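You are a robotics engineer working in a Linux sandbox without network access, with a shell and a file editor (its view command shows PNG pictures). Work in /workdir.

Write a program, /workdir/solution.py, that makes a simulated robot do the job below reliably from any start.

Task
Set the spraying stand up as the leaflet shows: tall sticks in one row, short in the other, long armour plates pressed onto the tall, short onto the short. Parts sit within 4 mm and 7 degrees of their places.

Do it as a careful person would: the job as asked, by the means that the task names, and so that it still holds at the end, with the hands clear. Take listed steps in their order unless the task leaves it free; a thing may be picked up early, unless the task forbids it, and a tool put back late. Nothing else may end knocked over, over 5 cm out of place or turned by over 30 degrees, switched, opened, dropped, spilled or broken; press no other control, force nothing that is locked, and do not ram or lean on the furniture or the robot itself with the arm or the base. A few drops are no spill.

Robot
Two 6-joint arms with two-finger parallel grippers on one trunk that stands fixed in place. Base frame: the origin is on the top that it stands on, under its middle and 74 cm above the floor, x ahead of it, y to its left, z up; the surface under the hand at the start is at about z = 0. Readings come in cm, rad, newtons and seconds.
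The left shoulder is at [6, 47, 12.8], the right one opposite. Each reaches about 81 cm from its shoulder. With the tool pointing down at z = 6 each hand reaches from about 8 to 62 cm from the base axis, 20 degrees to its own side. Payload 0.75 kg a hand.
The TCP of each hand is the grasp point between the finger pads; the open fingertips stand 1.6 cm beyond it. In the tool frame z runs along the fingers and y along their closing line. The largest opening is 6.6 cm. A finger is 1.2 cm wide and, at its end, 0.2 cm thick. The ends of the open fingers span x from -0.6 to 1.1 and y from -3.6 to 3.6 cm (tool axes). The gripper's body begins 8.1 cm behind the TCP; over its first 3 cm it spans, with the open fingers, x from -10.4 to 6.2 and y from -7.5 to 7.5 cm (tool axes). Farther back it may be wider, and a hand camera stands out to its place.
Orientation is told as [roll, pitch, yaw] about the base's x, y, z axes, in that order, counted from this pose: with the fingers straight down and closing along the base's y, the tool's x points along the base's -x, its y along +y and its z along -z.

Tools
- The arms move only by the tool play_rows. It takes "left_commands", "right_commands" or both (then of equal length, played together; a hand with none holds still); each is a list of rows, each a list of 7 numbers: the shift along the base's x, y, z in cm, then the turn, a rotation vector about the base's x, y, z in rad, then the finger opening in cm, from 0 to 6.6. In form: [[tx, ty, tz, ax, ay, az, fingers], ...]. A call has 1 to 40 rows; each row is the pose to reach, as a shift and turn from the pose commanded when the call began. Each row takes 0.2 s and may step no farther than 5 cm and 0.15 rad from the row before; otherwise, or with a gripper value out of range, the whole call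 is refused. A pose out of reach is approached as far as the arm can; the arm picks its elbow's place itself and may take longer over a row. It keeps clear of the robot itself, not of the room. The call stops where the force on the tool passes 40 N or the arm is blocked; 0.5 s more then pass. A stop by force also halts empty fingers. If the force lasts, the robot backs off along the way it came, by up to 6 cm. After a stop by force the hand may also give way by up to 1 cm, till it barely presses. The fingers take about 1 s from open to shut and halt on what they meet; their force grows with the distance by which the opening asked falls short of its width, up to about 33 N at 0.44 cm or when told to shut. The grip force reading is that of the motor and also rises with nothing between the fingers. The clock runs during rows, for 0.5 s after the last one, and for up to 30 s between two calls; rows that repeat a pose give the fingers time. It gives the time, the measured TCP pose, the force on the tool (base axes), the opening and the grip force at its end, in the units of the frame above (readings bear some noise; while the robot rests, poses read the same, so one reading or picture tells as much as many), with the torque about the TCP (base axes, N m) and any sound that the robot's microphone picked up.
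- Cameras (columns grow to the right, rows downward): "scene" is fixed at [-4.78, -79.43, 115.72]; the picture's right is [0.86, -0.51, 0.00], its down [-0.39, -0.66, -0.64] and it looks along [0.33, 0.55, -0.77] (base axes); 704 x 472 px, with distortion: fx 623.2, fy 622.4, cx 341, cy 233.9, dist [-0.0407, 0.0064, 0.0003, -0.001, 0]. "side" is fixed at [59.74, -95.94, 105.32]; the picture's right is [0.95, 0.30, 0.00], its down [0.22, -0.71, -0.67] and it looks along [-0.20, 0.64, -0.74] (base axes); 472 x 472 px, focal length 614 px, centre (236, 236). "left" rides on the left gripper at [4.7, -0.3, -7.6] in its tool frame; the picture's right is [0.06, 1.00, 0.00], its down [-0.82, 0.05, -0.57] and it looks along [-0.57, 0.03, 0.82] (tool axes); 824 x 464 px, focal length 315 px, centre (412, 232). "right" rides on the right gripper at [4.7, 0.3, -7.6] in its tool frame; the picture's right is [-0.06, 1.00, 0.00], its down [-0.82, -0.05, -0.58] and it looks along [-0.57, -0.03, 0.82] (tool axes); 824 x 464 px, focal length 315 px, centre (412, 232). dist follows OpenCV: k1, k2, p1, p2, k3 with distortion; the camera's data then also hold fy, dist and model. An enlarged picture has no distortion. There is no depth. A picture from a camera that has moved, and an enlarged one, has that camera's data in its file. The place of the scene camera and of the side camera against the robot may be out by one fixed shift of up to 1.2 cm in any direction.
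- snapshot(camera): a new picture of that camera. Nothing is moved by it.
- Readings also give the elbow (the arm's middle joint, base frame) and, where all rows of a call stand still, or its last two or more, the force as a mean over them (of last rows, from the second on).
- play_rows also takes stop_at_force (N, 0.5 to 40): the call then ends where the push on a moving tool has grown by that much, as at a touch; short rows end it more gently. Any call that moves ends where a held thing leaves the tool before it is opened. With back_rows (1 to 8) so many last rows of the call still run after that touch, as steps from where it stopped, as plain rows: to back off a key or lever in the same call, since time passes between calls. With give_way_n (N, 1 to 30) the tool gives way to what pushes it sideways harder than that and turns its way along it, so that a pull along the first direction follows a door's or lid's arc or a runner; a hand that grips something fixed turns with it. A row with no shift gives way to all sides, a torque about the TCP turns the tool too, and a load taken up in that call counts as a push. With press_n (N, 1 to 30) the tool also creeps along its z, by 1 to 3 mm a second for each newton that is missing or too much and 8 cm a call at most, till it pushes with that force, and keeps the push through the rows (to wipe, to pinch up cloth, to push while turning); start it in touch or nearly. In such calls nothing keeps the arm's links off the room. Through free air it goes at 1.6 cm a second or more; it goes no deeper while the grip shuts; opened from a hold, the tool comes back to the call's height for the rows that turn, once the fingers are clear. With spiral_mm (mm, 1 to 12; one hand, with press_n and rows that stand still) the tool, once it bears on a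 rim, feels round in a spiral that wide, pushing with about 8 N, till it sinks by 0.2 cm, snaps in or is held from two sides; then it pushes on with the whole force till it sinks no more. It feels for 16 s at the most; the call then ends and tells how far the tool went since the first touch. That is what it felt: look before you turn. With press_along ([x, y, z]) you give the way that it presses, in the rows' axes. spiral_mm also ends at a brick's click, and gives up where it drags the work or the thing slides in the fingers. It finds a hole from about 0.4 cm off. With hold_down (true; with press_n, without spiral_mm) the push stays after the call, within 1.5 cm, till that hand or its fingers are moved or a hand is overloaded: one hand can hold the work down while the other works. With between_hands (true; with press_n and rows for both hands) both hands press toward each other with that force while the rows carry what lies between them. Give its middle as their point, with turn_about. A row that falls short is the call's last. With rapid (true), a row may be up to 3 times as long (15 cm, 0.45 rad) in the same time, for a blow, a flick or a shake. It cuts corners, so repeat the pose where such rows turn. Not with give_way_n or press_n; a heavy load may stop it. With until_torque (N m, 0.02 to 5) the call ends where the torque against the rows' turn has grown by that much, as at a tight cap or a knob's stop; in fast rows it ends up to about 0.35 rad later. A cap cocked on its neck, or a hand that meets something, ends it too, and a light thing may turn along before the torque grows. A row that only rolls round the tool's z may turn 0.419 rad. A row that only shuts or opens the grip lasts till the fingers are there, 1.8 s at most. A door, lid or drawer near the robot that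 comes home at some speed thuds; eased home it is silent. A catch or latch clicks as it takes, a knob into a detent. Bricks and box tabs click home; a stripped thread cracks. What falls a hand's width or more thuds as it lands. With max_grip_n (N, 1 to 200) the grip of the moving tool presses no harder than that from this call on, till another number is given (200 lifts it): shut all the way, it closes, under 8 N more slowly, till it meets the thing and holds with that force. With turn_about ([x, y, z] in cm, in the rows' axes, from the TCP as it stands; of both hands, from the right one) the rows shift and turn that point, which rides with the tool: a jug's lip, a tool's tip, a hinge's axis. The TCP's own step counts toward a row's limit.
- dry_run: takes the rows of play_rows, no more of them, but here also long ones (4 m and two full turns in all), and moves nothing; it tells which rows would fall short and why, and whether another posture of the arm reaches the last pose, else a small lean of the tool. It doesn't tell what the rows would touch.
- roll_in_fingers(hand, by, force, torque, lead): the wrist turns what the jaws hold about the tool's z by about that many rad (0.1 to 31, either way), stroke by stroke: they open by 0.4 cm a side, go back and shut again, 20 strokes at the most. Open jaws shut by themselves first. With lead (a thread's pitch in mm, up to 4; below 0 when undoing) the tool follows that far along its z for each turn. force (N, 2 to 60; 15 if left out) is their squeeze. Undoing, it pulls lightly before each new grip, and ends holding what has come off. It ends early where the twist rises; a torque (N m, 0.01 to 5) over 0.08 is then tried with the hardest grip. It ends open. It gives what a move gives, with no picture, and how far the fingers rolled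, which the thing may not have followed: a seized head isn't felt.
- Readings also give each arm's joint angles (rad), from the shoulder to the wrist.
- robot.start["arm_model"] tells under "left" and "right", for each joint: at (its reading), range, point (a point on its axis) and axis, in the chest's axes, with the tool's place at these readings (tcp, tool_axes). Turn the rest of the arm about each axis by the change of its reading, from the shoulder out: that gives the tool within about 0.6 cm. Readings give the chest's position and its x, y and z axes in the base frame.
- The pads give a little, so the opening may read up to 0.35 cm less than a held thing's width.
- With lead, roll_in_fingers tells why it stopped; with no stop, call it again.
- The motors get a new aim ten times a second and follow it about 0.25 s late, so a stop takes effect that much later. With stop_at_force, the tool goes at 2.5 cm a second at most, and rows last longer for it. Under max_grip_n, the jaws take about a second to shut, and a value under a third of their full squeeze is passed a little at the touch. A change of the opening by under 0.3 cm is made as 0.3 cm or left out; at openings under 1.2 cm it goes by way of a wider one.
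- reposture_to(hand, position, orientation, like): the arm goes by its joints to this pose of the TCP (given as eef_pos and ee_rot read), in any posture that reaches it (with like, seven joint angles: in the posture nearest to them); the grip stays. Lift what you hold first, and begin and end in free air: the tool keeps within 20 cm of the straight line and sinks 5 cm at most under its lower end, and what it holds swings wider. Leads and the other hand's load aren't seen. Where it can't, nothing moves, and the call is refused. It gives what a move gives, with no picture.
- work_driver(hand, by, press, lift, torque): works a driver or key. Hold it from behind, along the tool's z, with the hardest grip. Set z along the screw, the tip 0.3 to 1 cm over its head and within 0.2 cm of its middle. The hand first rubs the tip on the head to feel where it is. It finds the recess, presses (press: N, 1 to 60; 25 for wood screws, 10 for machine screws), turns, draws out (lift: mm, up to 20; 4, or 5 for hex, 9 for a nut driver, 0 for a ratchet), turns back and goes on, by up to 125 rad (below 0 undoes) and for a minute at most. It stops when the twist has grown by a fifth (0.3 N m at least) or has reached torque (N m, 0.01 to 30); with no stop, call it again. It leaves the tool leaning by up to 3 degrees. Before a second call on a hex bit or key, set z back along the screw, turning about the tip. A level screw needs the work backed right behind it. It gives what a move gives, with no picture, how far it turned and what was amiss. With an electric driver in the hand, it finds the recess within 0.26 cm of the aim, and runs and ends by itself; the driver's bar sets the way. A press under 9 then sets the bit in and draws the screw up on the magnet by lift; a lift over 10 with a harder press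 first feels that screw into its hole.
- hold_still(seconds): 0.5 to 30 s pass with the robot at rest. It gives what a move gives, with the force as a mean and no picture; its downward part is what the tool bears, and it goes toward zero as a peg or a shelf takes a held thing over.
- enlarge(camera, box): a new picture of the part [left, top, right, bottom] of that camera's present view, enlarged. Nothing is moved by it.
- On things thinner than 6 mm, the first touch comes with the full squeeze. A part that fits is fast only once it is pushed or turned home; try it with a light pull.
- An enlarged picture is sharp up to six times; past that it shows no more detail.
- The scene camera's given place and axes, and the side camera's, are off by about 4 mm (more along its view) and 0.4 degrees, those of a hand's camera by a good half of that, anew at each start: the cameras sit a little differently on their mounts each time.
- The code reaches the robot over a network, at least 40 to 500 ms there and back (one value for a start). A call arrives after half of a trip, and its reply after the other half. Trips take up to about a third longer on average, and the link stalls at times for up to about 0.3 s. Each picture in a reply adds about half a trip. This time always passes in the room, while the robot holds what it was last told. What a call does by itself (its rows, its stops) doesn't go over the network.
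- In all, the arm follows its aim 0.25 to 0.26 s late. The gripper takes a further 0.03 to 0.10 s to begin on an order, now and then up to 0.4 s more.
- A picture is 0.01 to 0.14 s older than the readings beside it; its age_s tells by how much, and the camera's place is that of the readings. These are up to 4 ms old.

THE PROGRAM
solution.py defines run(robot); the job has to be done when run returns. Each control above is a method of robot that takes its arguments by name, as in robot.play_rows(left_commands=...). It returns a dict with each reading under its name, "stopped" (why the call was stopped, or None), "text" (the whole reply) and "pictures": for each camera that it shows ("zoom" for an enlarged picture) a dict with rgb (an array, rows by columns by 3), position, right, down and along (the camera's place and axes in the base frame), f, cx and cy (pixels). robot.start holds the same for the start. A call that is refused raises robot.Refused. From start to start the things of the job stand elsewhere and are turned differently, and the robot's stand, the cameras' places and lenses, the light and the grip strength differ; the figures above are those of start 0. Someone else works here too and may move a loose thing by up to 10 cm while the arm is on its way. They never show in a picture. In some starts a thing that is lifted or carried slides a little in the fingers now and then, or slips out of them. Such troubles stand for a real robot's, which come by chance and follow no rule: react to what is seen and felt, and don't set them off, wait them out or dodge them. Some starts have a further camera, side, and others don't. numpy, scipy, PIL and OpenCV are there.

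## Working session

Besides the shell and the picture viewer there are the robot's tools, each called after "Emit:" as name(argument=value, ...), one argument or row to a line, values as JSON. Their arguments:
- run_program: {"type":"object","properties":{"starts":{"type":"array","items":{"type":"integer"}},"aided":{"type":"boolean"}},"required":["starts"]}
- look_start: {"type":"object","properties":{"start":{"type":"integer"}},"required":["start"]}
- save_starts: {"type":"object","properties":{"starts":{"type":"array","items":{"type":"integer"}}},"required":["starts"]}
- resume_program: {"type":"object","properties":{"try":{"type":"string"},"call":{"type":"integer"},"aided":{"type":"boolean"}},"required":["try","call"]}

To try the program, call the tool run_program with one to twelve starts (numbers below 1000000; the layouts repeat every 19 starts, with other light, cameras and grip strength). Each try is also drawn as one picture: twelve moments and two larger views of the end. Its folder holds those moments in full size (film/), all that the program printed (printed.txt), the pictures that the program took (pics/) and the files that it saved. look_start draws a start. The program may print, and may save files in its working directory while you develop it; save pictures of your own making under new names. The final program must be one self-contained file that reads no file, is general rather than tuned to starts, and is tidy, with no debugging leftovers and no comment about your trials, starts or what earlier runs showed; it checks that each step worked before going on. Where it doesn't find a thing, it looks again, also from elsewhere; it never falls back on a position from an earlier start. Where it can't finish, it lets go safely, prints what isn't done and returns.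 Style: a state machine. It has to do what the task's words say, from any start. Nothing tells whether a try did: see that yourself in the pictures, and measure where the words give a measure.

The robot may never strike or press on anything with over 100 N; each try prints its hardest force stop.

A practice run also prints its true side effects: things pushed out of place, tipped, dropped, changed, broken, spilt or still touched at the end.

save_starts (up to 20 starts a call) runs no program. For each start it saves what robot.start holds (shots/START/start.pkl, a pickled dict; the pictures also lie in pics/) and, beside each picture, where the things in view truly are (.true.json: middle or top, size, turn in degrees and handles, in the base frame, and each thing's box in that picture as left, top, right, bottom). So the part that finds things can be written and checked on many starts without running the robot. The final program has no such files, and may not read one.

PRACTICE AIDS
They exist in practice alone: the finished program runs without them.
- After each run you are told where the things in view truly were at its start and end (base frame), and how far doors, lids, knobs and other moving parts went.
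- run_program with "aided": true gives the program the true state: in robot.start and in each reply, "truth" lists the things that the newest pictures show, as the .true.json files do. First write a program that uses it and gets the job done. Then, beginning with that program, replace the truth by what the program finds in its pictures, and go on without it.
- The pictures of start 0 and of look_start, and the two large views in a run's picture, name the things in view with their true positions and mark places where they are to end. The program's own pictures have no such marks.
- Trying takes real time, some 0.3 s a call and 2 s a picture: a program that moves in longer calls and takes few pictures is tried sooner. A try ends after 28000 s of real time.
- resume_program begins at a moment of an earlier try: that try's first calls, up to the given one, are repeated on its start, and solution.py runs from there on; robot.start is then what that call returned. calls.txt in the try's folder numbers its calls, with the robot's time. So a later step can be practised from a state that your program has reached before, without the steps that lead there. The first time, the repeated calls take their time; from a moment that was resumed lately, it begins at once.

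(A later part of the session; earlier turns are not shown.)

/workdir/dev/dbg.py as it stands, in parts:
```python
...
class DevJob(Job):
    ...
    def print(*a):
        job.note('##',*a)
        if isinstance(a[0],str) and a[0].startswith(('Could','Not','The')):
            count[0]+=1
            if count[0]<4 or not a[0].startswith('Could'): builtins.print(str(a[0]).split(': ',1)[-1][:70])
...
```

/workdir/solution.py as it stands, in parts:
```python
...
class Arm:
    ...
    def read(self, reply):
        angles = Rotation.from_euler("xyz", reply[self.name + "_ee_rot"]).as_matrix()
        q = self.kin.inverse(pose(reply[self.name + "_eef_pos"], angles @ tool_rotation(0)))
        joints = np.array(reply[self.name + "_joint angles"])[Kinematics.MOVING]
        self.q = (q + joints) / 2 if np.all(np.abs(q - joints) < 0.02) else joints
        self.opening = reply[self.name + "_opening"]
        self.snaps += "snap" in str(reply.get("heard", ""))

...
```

```bash
cd /workdir && cmp solution.py runs/052_start204/solution.py && echo same && wc solution.py && python3 -c "import ast;ast.parse(open('solution.py').read());print('parses')" && grep -n -i -E "open\(|pickle|truth|np\.load|imread|imwrite|start [0-9]|trial|debug" solution.py | head -20; ls runs | tail -14
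```

```text
same
  2809  17329 143216 solution.py
parses
1844:    def can_open(self, opening):
2325:        on_the_way = arm.grip if self.hold or not room.can_open(opening) else opening
2783:        if Room(self.world, arm, self.leg and self.leg.part).can_open(wide):
051_start188
051_start192
052_start204
052_start205
052_start206
052_start207
052_start208
052_start209
052_start210
052_start211
052_start212
052_start213
052_start214
052_start215
```

```bash
cd /workdir && sed -n 1,60p solution.py && echo ... && tail -120 solution.py
```

```text
"""Sets up the spraying stand: tall sticks, long plates, short sticks, short plates.

The arms are calibrated as they work, from what the hand cameras see of the
mat's grid and the stand's rings. Every part is located, picked, measured in
the fingers, put in its place and then checked in a new picture.
Lengths are in cm, angles in rad; poses are 4 x 4 matrices in the base frame.
"""
import collections
import copy
import enum
import itertools
from dataclasses import dataclass, field

import cv2
import numpy as np
from numpy.linalg import inv
from scipy.ndimage import gaussian_filter1d
from scipy.sparse import coo_matrix
from scipy.sparse.csgraph import dijkstra
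from scipy.spatial.transform import Rotation

DEG = np.pi / 180
PIXEL_CENTRE = 0.5
EX, EY, EZ = np.eye(3)
CORNERS = np.array(list(itertools.product((-1, 1), repeat=3)))
LATTICE = np.mgrid[-1:1:9j, -1:1:5j, -1:1:9j].reshape(3, -1).T

# Sizes of the things on the table.
MAT_HALF = np.array([15.0, 40.0])
MAT_TOP = 0.8
GRID_STEP = 5.0
GRID_MARGIN = 2.0
LABEL = np.array([[x, y, MAT_TOP] for x in (-15.1, -13.2) for y in (21.5, 37.7)])
STAND_HALF = np.array([5.8, 11.3])
STAND_TOP = 3.2
HOLE_PITCH = 5.4
RING_RADIUS = 0.78
RACK_HALF = np.array([1.8, 10.0, 0.95])
RACK_TOP = 2.7
RACK_HOLES = np.array([[0, y, RACK_HALF[2]] for y in (-7.5, -2.5, 2.5, 7.5)])
LEAFLET_WIDTH, LEAFLET_LENGTH, LEAFLET_SLOPE = 42.5, 28.0, 56 * DEG
HOLES = np.array([[row * HOLE_PITCH / 2, col * HOLE_PITCH / 2, STAND_TOP]
                  for row in (1, -1) for col in (-3, -1, 1, 3)])


class Trouble(Exception):
    """A step did not work; the state machine decides what to do about it."""


# ---------------------------------------------------------------- geometry

def unit(v):
    v = np.asarray(v, float)
    return v / np.maximum(np.linalg.norm(v, axis=-1, keepdims=True), 1e-12)


def rot(vector):
    return Rotation.from_rotvec(vector).as_matrix()


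...
        if tool is None:
            below = [shifted(arm.tool, -depth * EZ) for depth in np.arange(0, 30, 0.2)]
            gaps = np.minimum(*Room(self.world, arm).gaps(arm.joints_for(below), hold.balls()))
            tool = below[np.argmin(gaps > 0.2)]
        arm.settle(tool, hold.T[:3, 3])
        arm.set_grip(arm.opening + 1.5)
        self.hold, self.searches = None, 0
        self.world.suspect(apply(arm.tool, hold.T[:3, 3]))
        arm.glide(backed(arm.tool, BACK_OFF))
        self.world.scan(self.look())
        return State.CHOOSE

    def release(self):
        arm, part, place = self.arm, self.hold.part, self.place
        self.hold = self.leg = None
        part.T, part.sights, part.failures = place.T, [], 0
        if place.mount:
            self.world.mounted[place.mount], self.inspections = part, 0
        else:
            self.world.loose.append(part)
        arm.set_grip(self.opening)
        arm.glide(backed(arm.tool, BACK_OFF))
        return State.CHECK

    def check(self):
        view = self.look()
        if self.place.mount:
            self.world.verify(self.place.mount, view)
        self.world.scan(view)
        return State.CHOOSE

    def thumb(self):
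        leg = self.reach_mounted(self.place.T)
        arm, part, seat, snaps = self.arm, leg.part, self.world.seat(*self.place.mount), self.arm.snaps
        arm.set_grip(0)
        tool, top = seat @ leg.grasp, apply(seat, part.kind.half * EZ)
        tip = min(finger_corners(0, 1, FINGER[:1])[::2], key=lambda corner: apply(tool, corner)[2])
        arm.glide(shifted(tool, top + 1.4 * EZ - apply(tool, tip)), speed=1.0)
        arm.trim(tip, top)
        arm.creep(tip, top + 0.6 * EZ)
        if np.linalg.norm((apply(arm.tool, tip) - top)[:2]) > 0.35:
            raise Trouble(f"the fingers do not come over the {part.kind.name}")
        try:
            for _ in arm.push(tip, top[2] + 0.2, range(8, 37, 4)):
                if arm.snaps > snaps or apply(arm.tool, tip)[2] < top[2] - 0.6:
                    break
            arm.relax()
        finally:
            part.home = arm.snaps > snaps
        arm.glide(shifted(backed(arm.tool, BACK_OFF - 2), EZ))
        arm.set_grip(WIDE_OPEN)
        return State.CHECK

    def turn(self):
        """Fingers that shut on a plate's sides turn it, with its stick, into line with themselves."""
        mount = self.place.mount
        skew = self.world.skew(mount)
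        twist = flat_pose(0, 0, skew - np.clip(skew, -20 * DEG, 20 * DEG))
        leg = self.reach_mounted(self.place.T @ twist)
        arm, aim = self.arm, self.world.seat(*mount) @ twist
        arm.glide(backed(aim @ leg.grasp, 2.2))
        if arm.settle(aim @ leg.grasp, Hold.PADS[:3, 3]) > 0.4:
            raise Trouble(f"the fingers do not get round the {leg.part.kind.name}")
        arm.set_grip(0)
        arm.set_grip(leg.opening)
        leg.part.T = aim
        arm.glide(backed(arm.tool, BACK_OFF))
        return State.CHECK

    def inspect(self):
        world, waiting = self.world, self.uninspected()
        self.inspections += 1
        tops = np.array([world.seat(*mount)[:3, 3] + 0.8 * EZ for mount in waiting])
        view = self.look_at(tops, np.ones(len(tops)))
        self.inspected.update(mount for mount in waiting if world.verify(mount, view))
        return State.CHOOSE

    def recover(self):
        arm, hold = self.arm, self.hold
        if hold and not hold.lost:
            aside, height = self.miss()
            if hold.snapped and self.place.mount and aside < 2 and height < 1:
                hold.part.home = True
                return State.RELEASE
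            if aside < 2 and height < LIFT - 0.5:
                arm.creep(hold.foot, apply(arm.tool, hold.foot) + (LIFT - max(height, 0)) * EZ)
            return State.CARRY
        if hold:
            self.hold, self.searches, self.world.shaken = None, 0, True
            self.world.suspect(arm.tool[:3, 3])
        elif self.leg:
            self.world.failed_grasps.append((self.leg.arm, self.leg.part.T @ self.leg.grasp))
        wide = max(arm.opening + 1.0, 3.0)
        if Room(self.world, arm, self.leg and self.leg.part).can_open(wide):
            arm.set_grip(wide)
        elif arm.grip == 0:
            arm.set_grip(arm.opening + 1.0)
        hemmed_in = np.minimum(*Room(self.world, arm).gaps(arm.q, hand_balls(arm.opening))) < 1.5
        if hemmed_in and arm.kin.comfort(arm.joints_for(backed(arm.tool, 4.0))) > 0:
            arm.glide(backed(arm.tool, 4.0))
        self.world.scan(self.look())
        return State.CHOOSE

    def finish(self):
        mounted = self.world.mounted if self.world else {}
        undone = [(kind, hole) for kind, holes in STEPS.items() for hole in holes
                  if (kind, hole) not in mounted or (isinstance(kind, Plate) and not (
                      mounted[kind, hole].home and abs(self.world.skew((kind, hole))) < 7 * DEG))]
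        for heading, mounts in (("Not done", undone), ("Not confirmed by a last look", self.uninspected())):
            if mounts:
                print(f"{heading}: " + ", ".join(f"{kind.name} {hole % 4 + 1}" for kind, hole in mounts))
        if not undone:
            print("The stand is set up.")
        if self.arm:
            self.park()
        return State.FINISH


def run(robot):
    Job(robot).run()
```

```bash
cd /workdir && ls runs/052_start211 runs/052_start211/film runs/052_start206 && for s in 204 205 206 207 208 209 210 211 212 213 214 215; do echo "== $s"; cat runs/052_start$s/printed.txt; done
```

```text
runs/052_start206:
calls.txt
film
film.png
pics
printed.txt
solution.py

runs/052_start211:
calls.txt
film
film.png
pics
printed.txt
solution.py

runs/052_start211/film:
00_0s.png
01_30s.png
02_94s.png
03_118s.png
04_152s.png
05_198s.png
06_281s.png
07_348s.png
08_433s.png
09_539s.png
10_745s.png
11_854s.png
== 204
The stand is set up.
== 205
Could not turn a mounted plate into line: the fingers do not get round the long plate
Could not hover over the part and measure it: the short plate does not show where it was
The stand is set up.
== 206
Could not press a plate onto its stick: the short plate finds no stick under it
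Could not decide which part goes where next: no short stick is in sight and in reach
Could not decide which part goes where next: no short stick is in sight and in reach
Could not decide which part goes where next: no short stick is in sight and in reach
Could not decide which part goes where next: no short stick is in sight and in reach
Could not decide which part goes where next: no short stick is in sight and in reach
Could not decide which part goes where next: no short stick is in sight and in reach
Could not decide which part goes where next: no short stick is in sight and in reach
Not done: short stick 1, short plate 1
== 207
The stand is set up.
== 208
Could not hover over the part and measure it: the long plate does not show where it was
The stand is set up.
== 209
Could not hover over the part and measure it: the long plate does not show where it was
The stand is set up.
== 210
Could not close the fingers on the part: the long plate is not where it was
Could not put a stick into its hole: the short stick misses its hole
The stand is set up.
== 211
The stand is set up.
== 212
Could not hover over the part and measure it: the short plate does not show where it was
The stand is set up.
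== 213
Could not put a stick into its hole: the tall stick misses its hole
Could not put a stick into its hole: the tall stick misses its hole
The stand is set up.
== 214
Could not hover over the part and measure it: the short plate does not show where it was
The stand is set up.
== 215
Could not decide which part goes where next: no short plate is in sight and in reach
The stand is set up.
```

View /workdir/runs/052_start211/film.png

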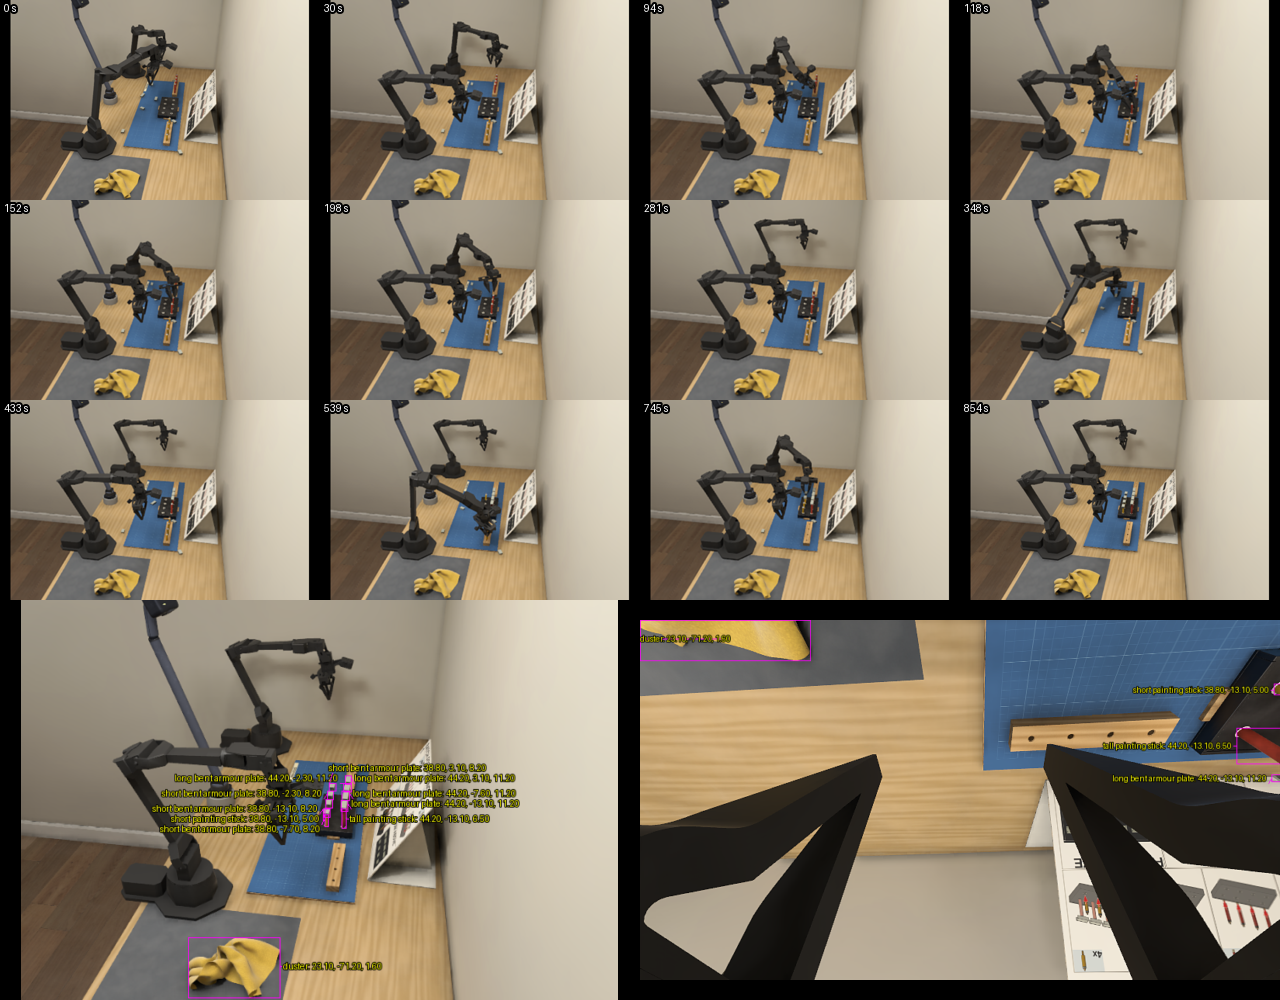

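View /workdir/runs/052_start206/film.png

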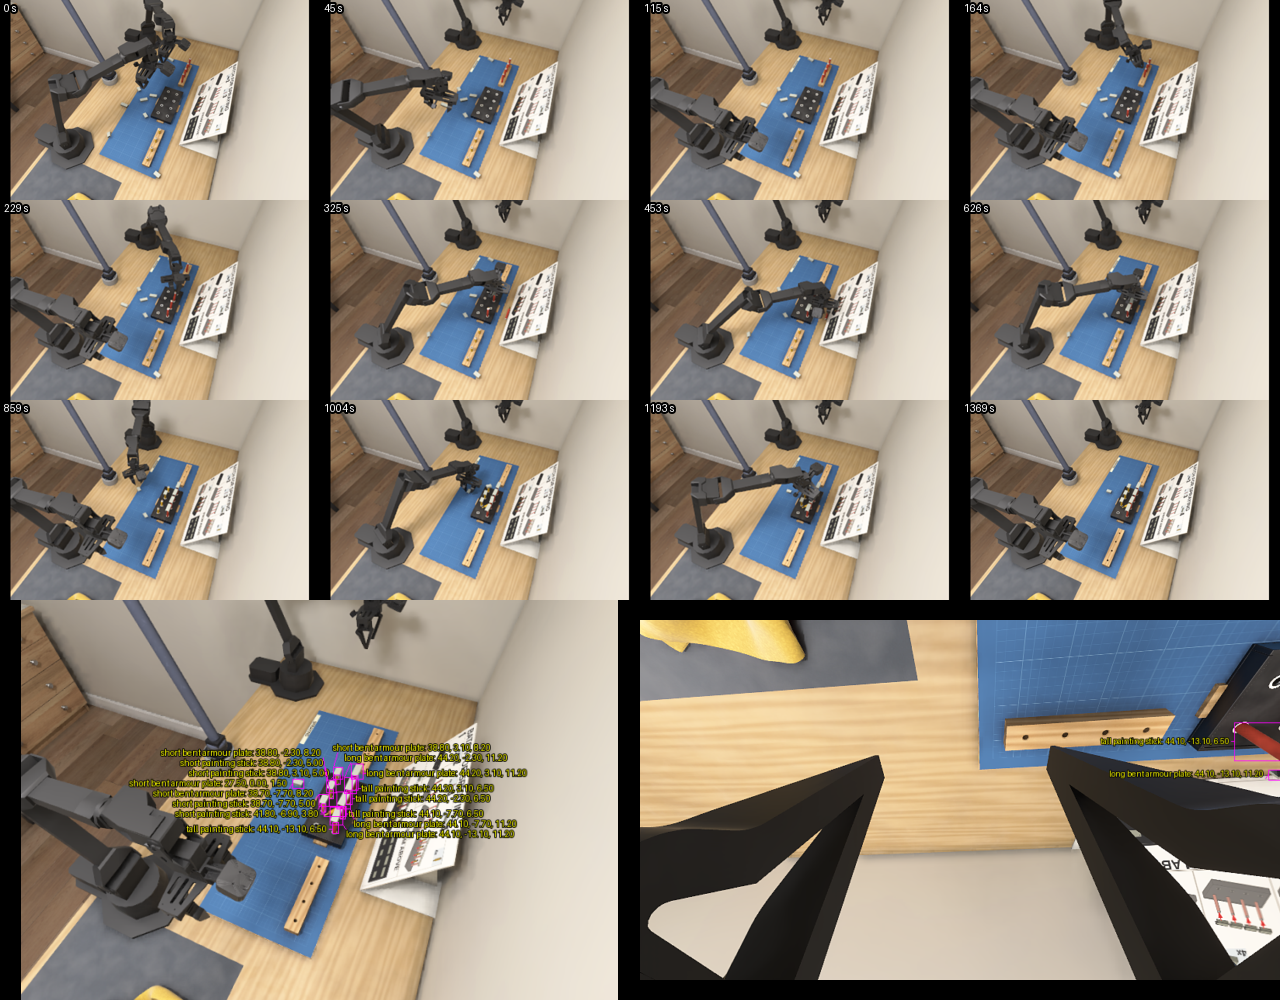

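```bash
cd /workdir && ls runs/052_start211/pics | tail -12
```

```text
533_right.json
533_right.png
535_right.json
535_right.png
540_right.json
540_right.png
543_right.json
543_right.png
550_right.json
550_right.png
553_right.json
553_right.png
```

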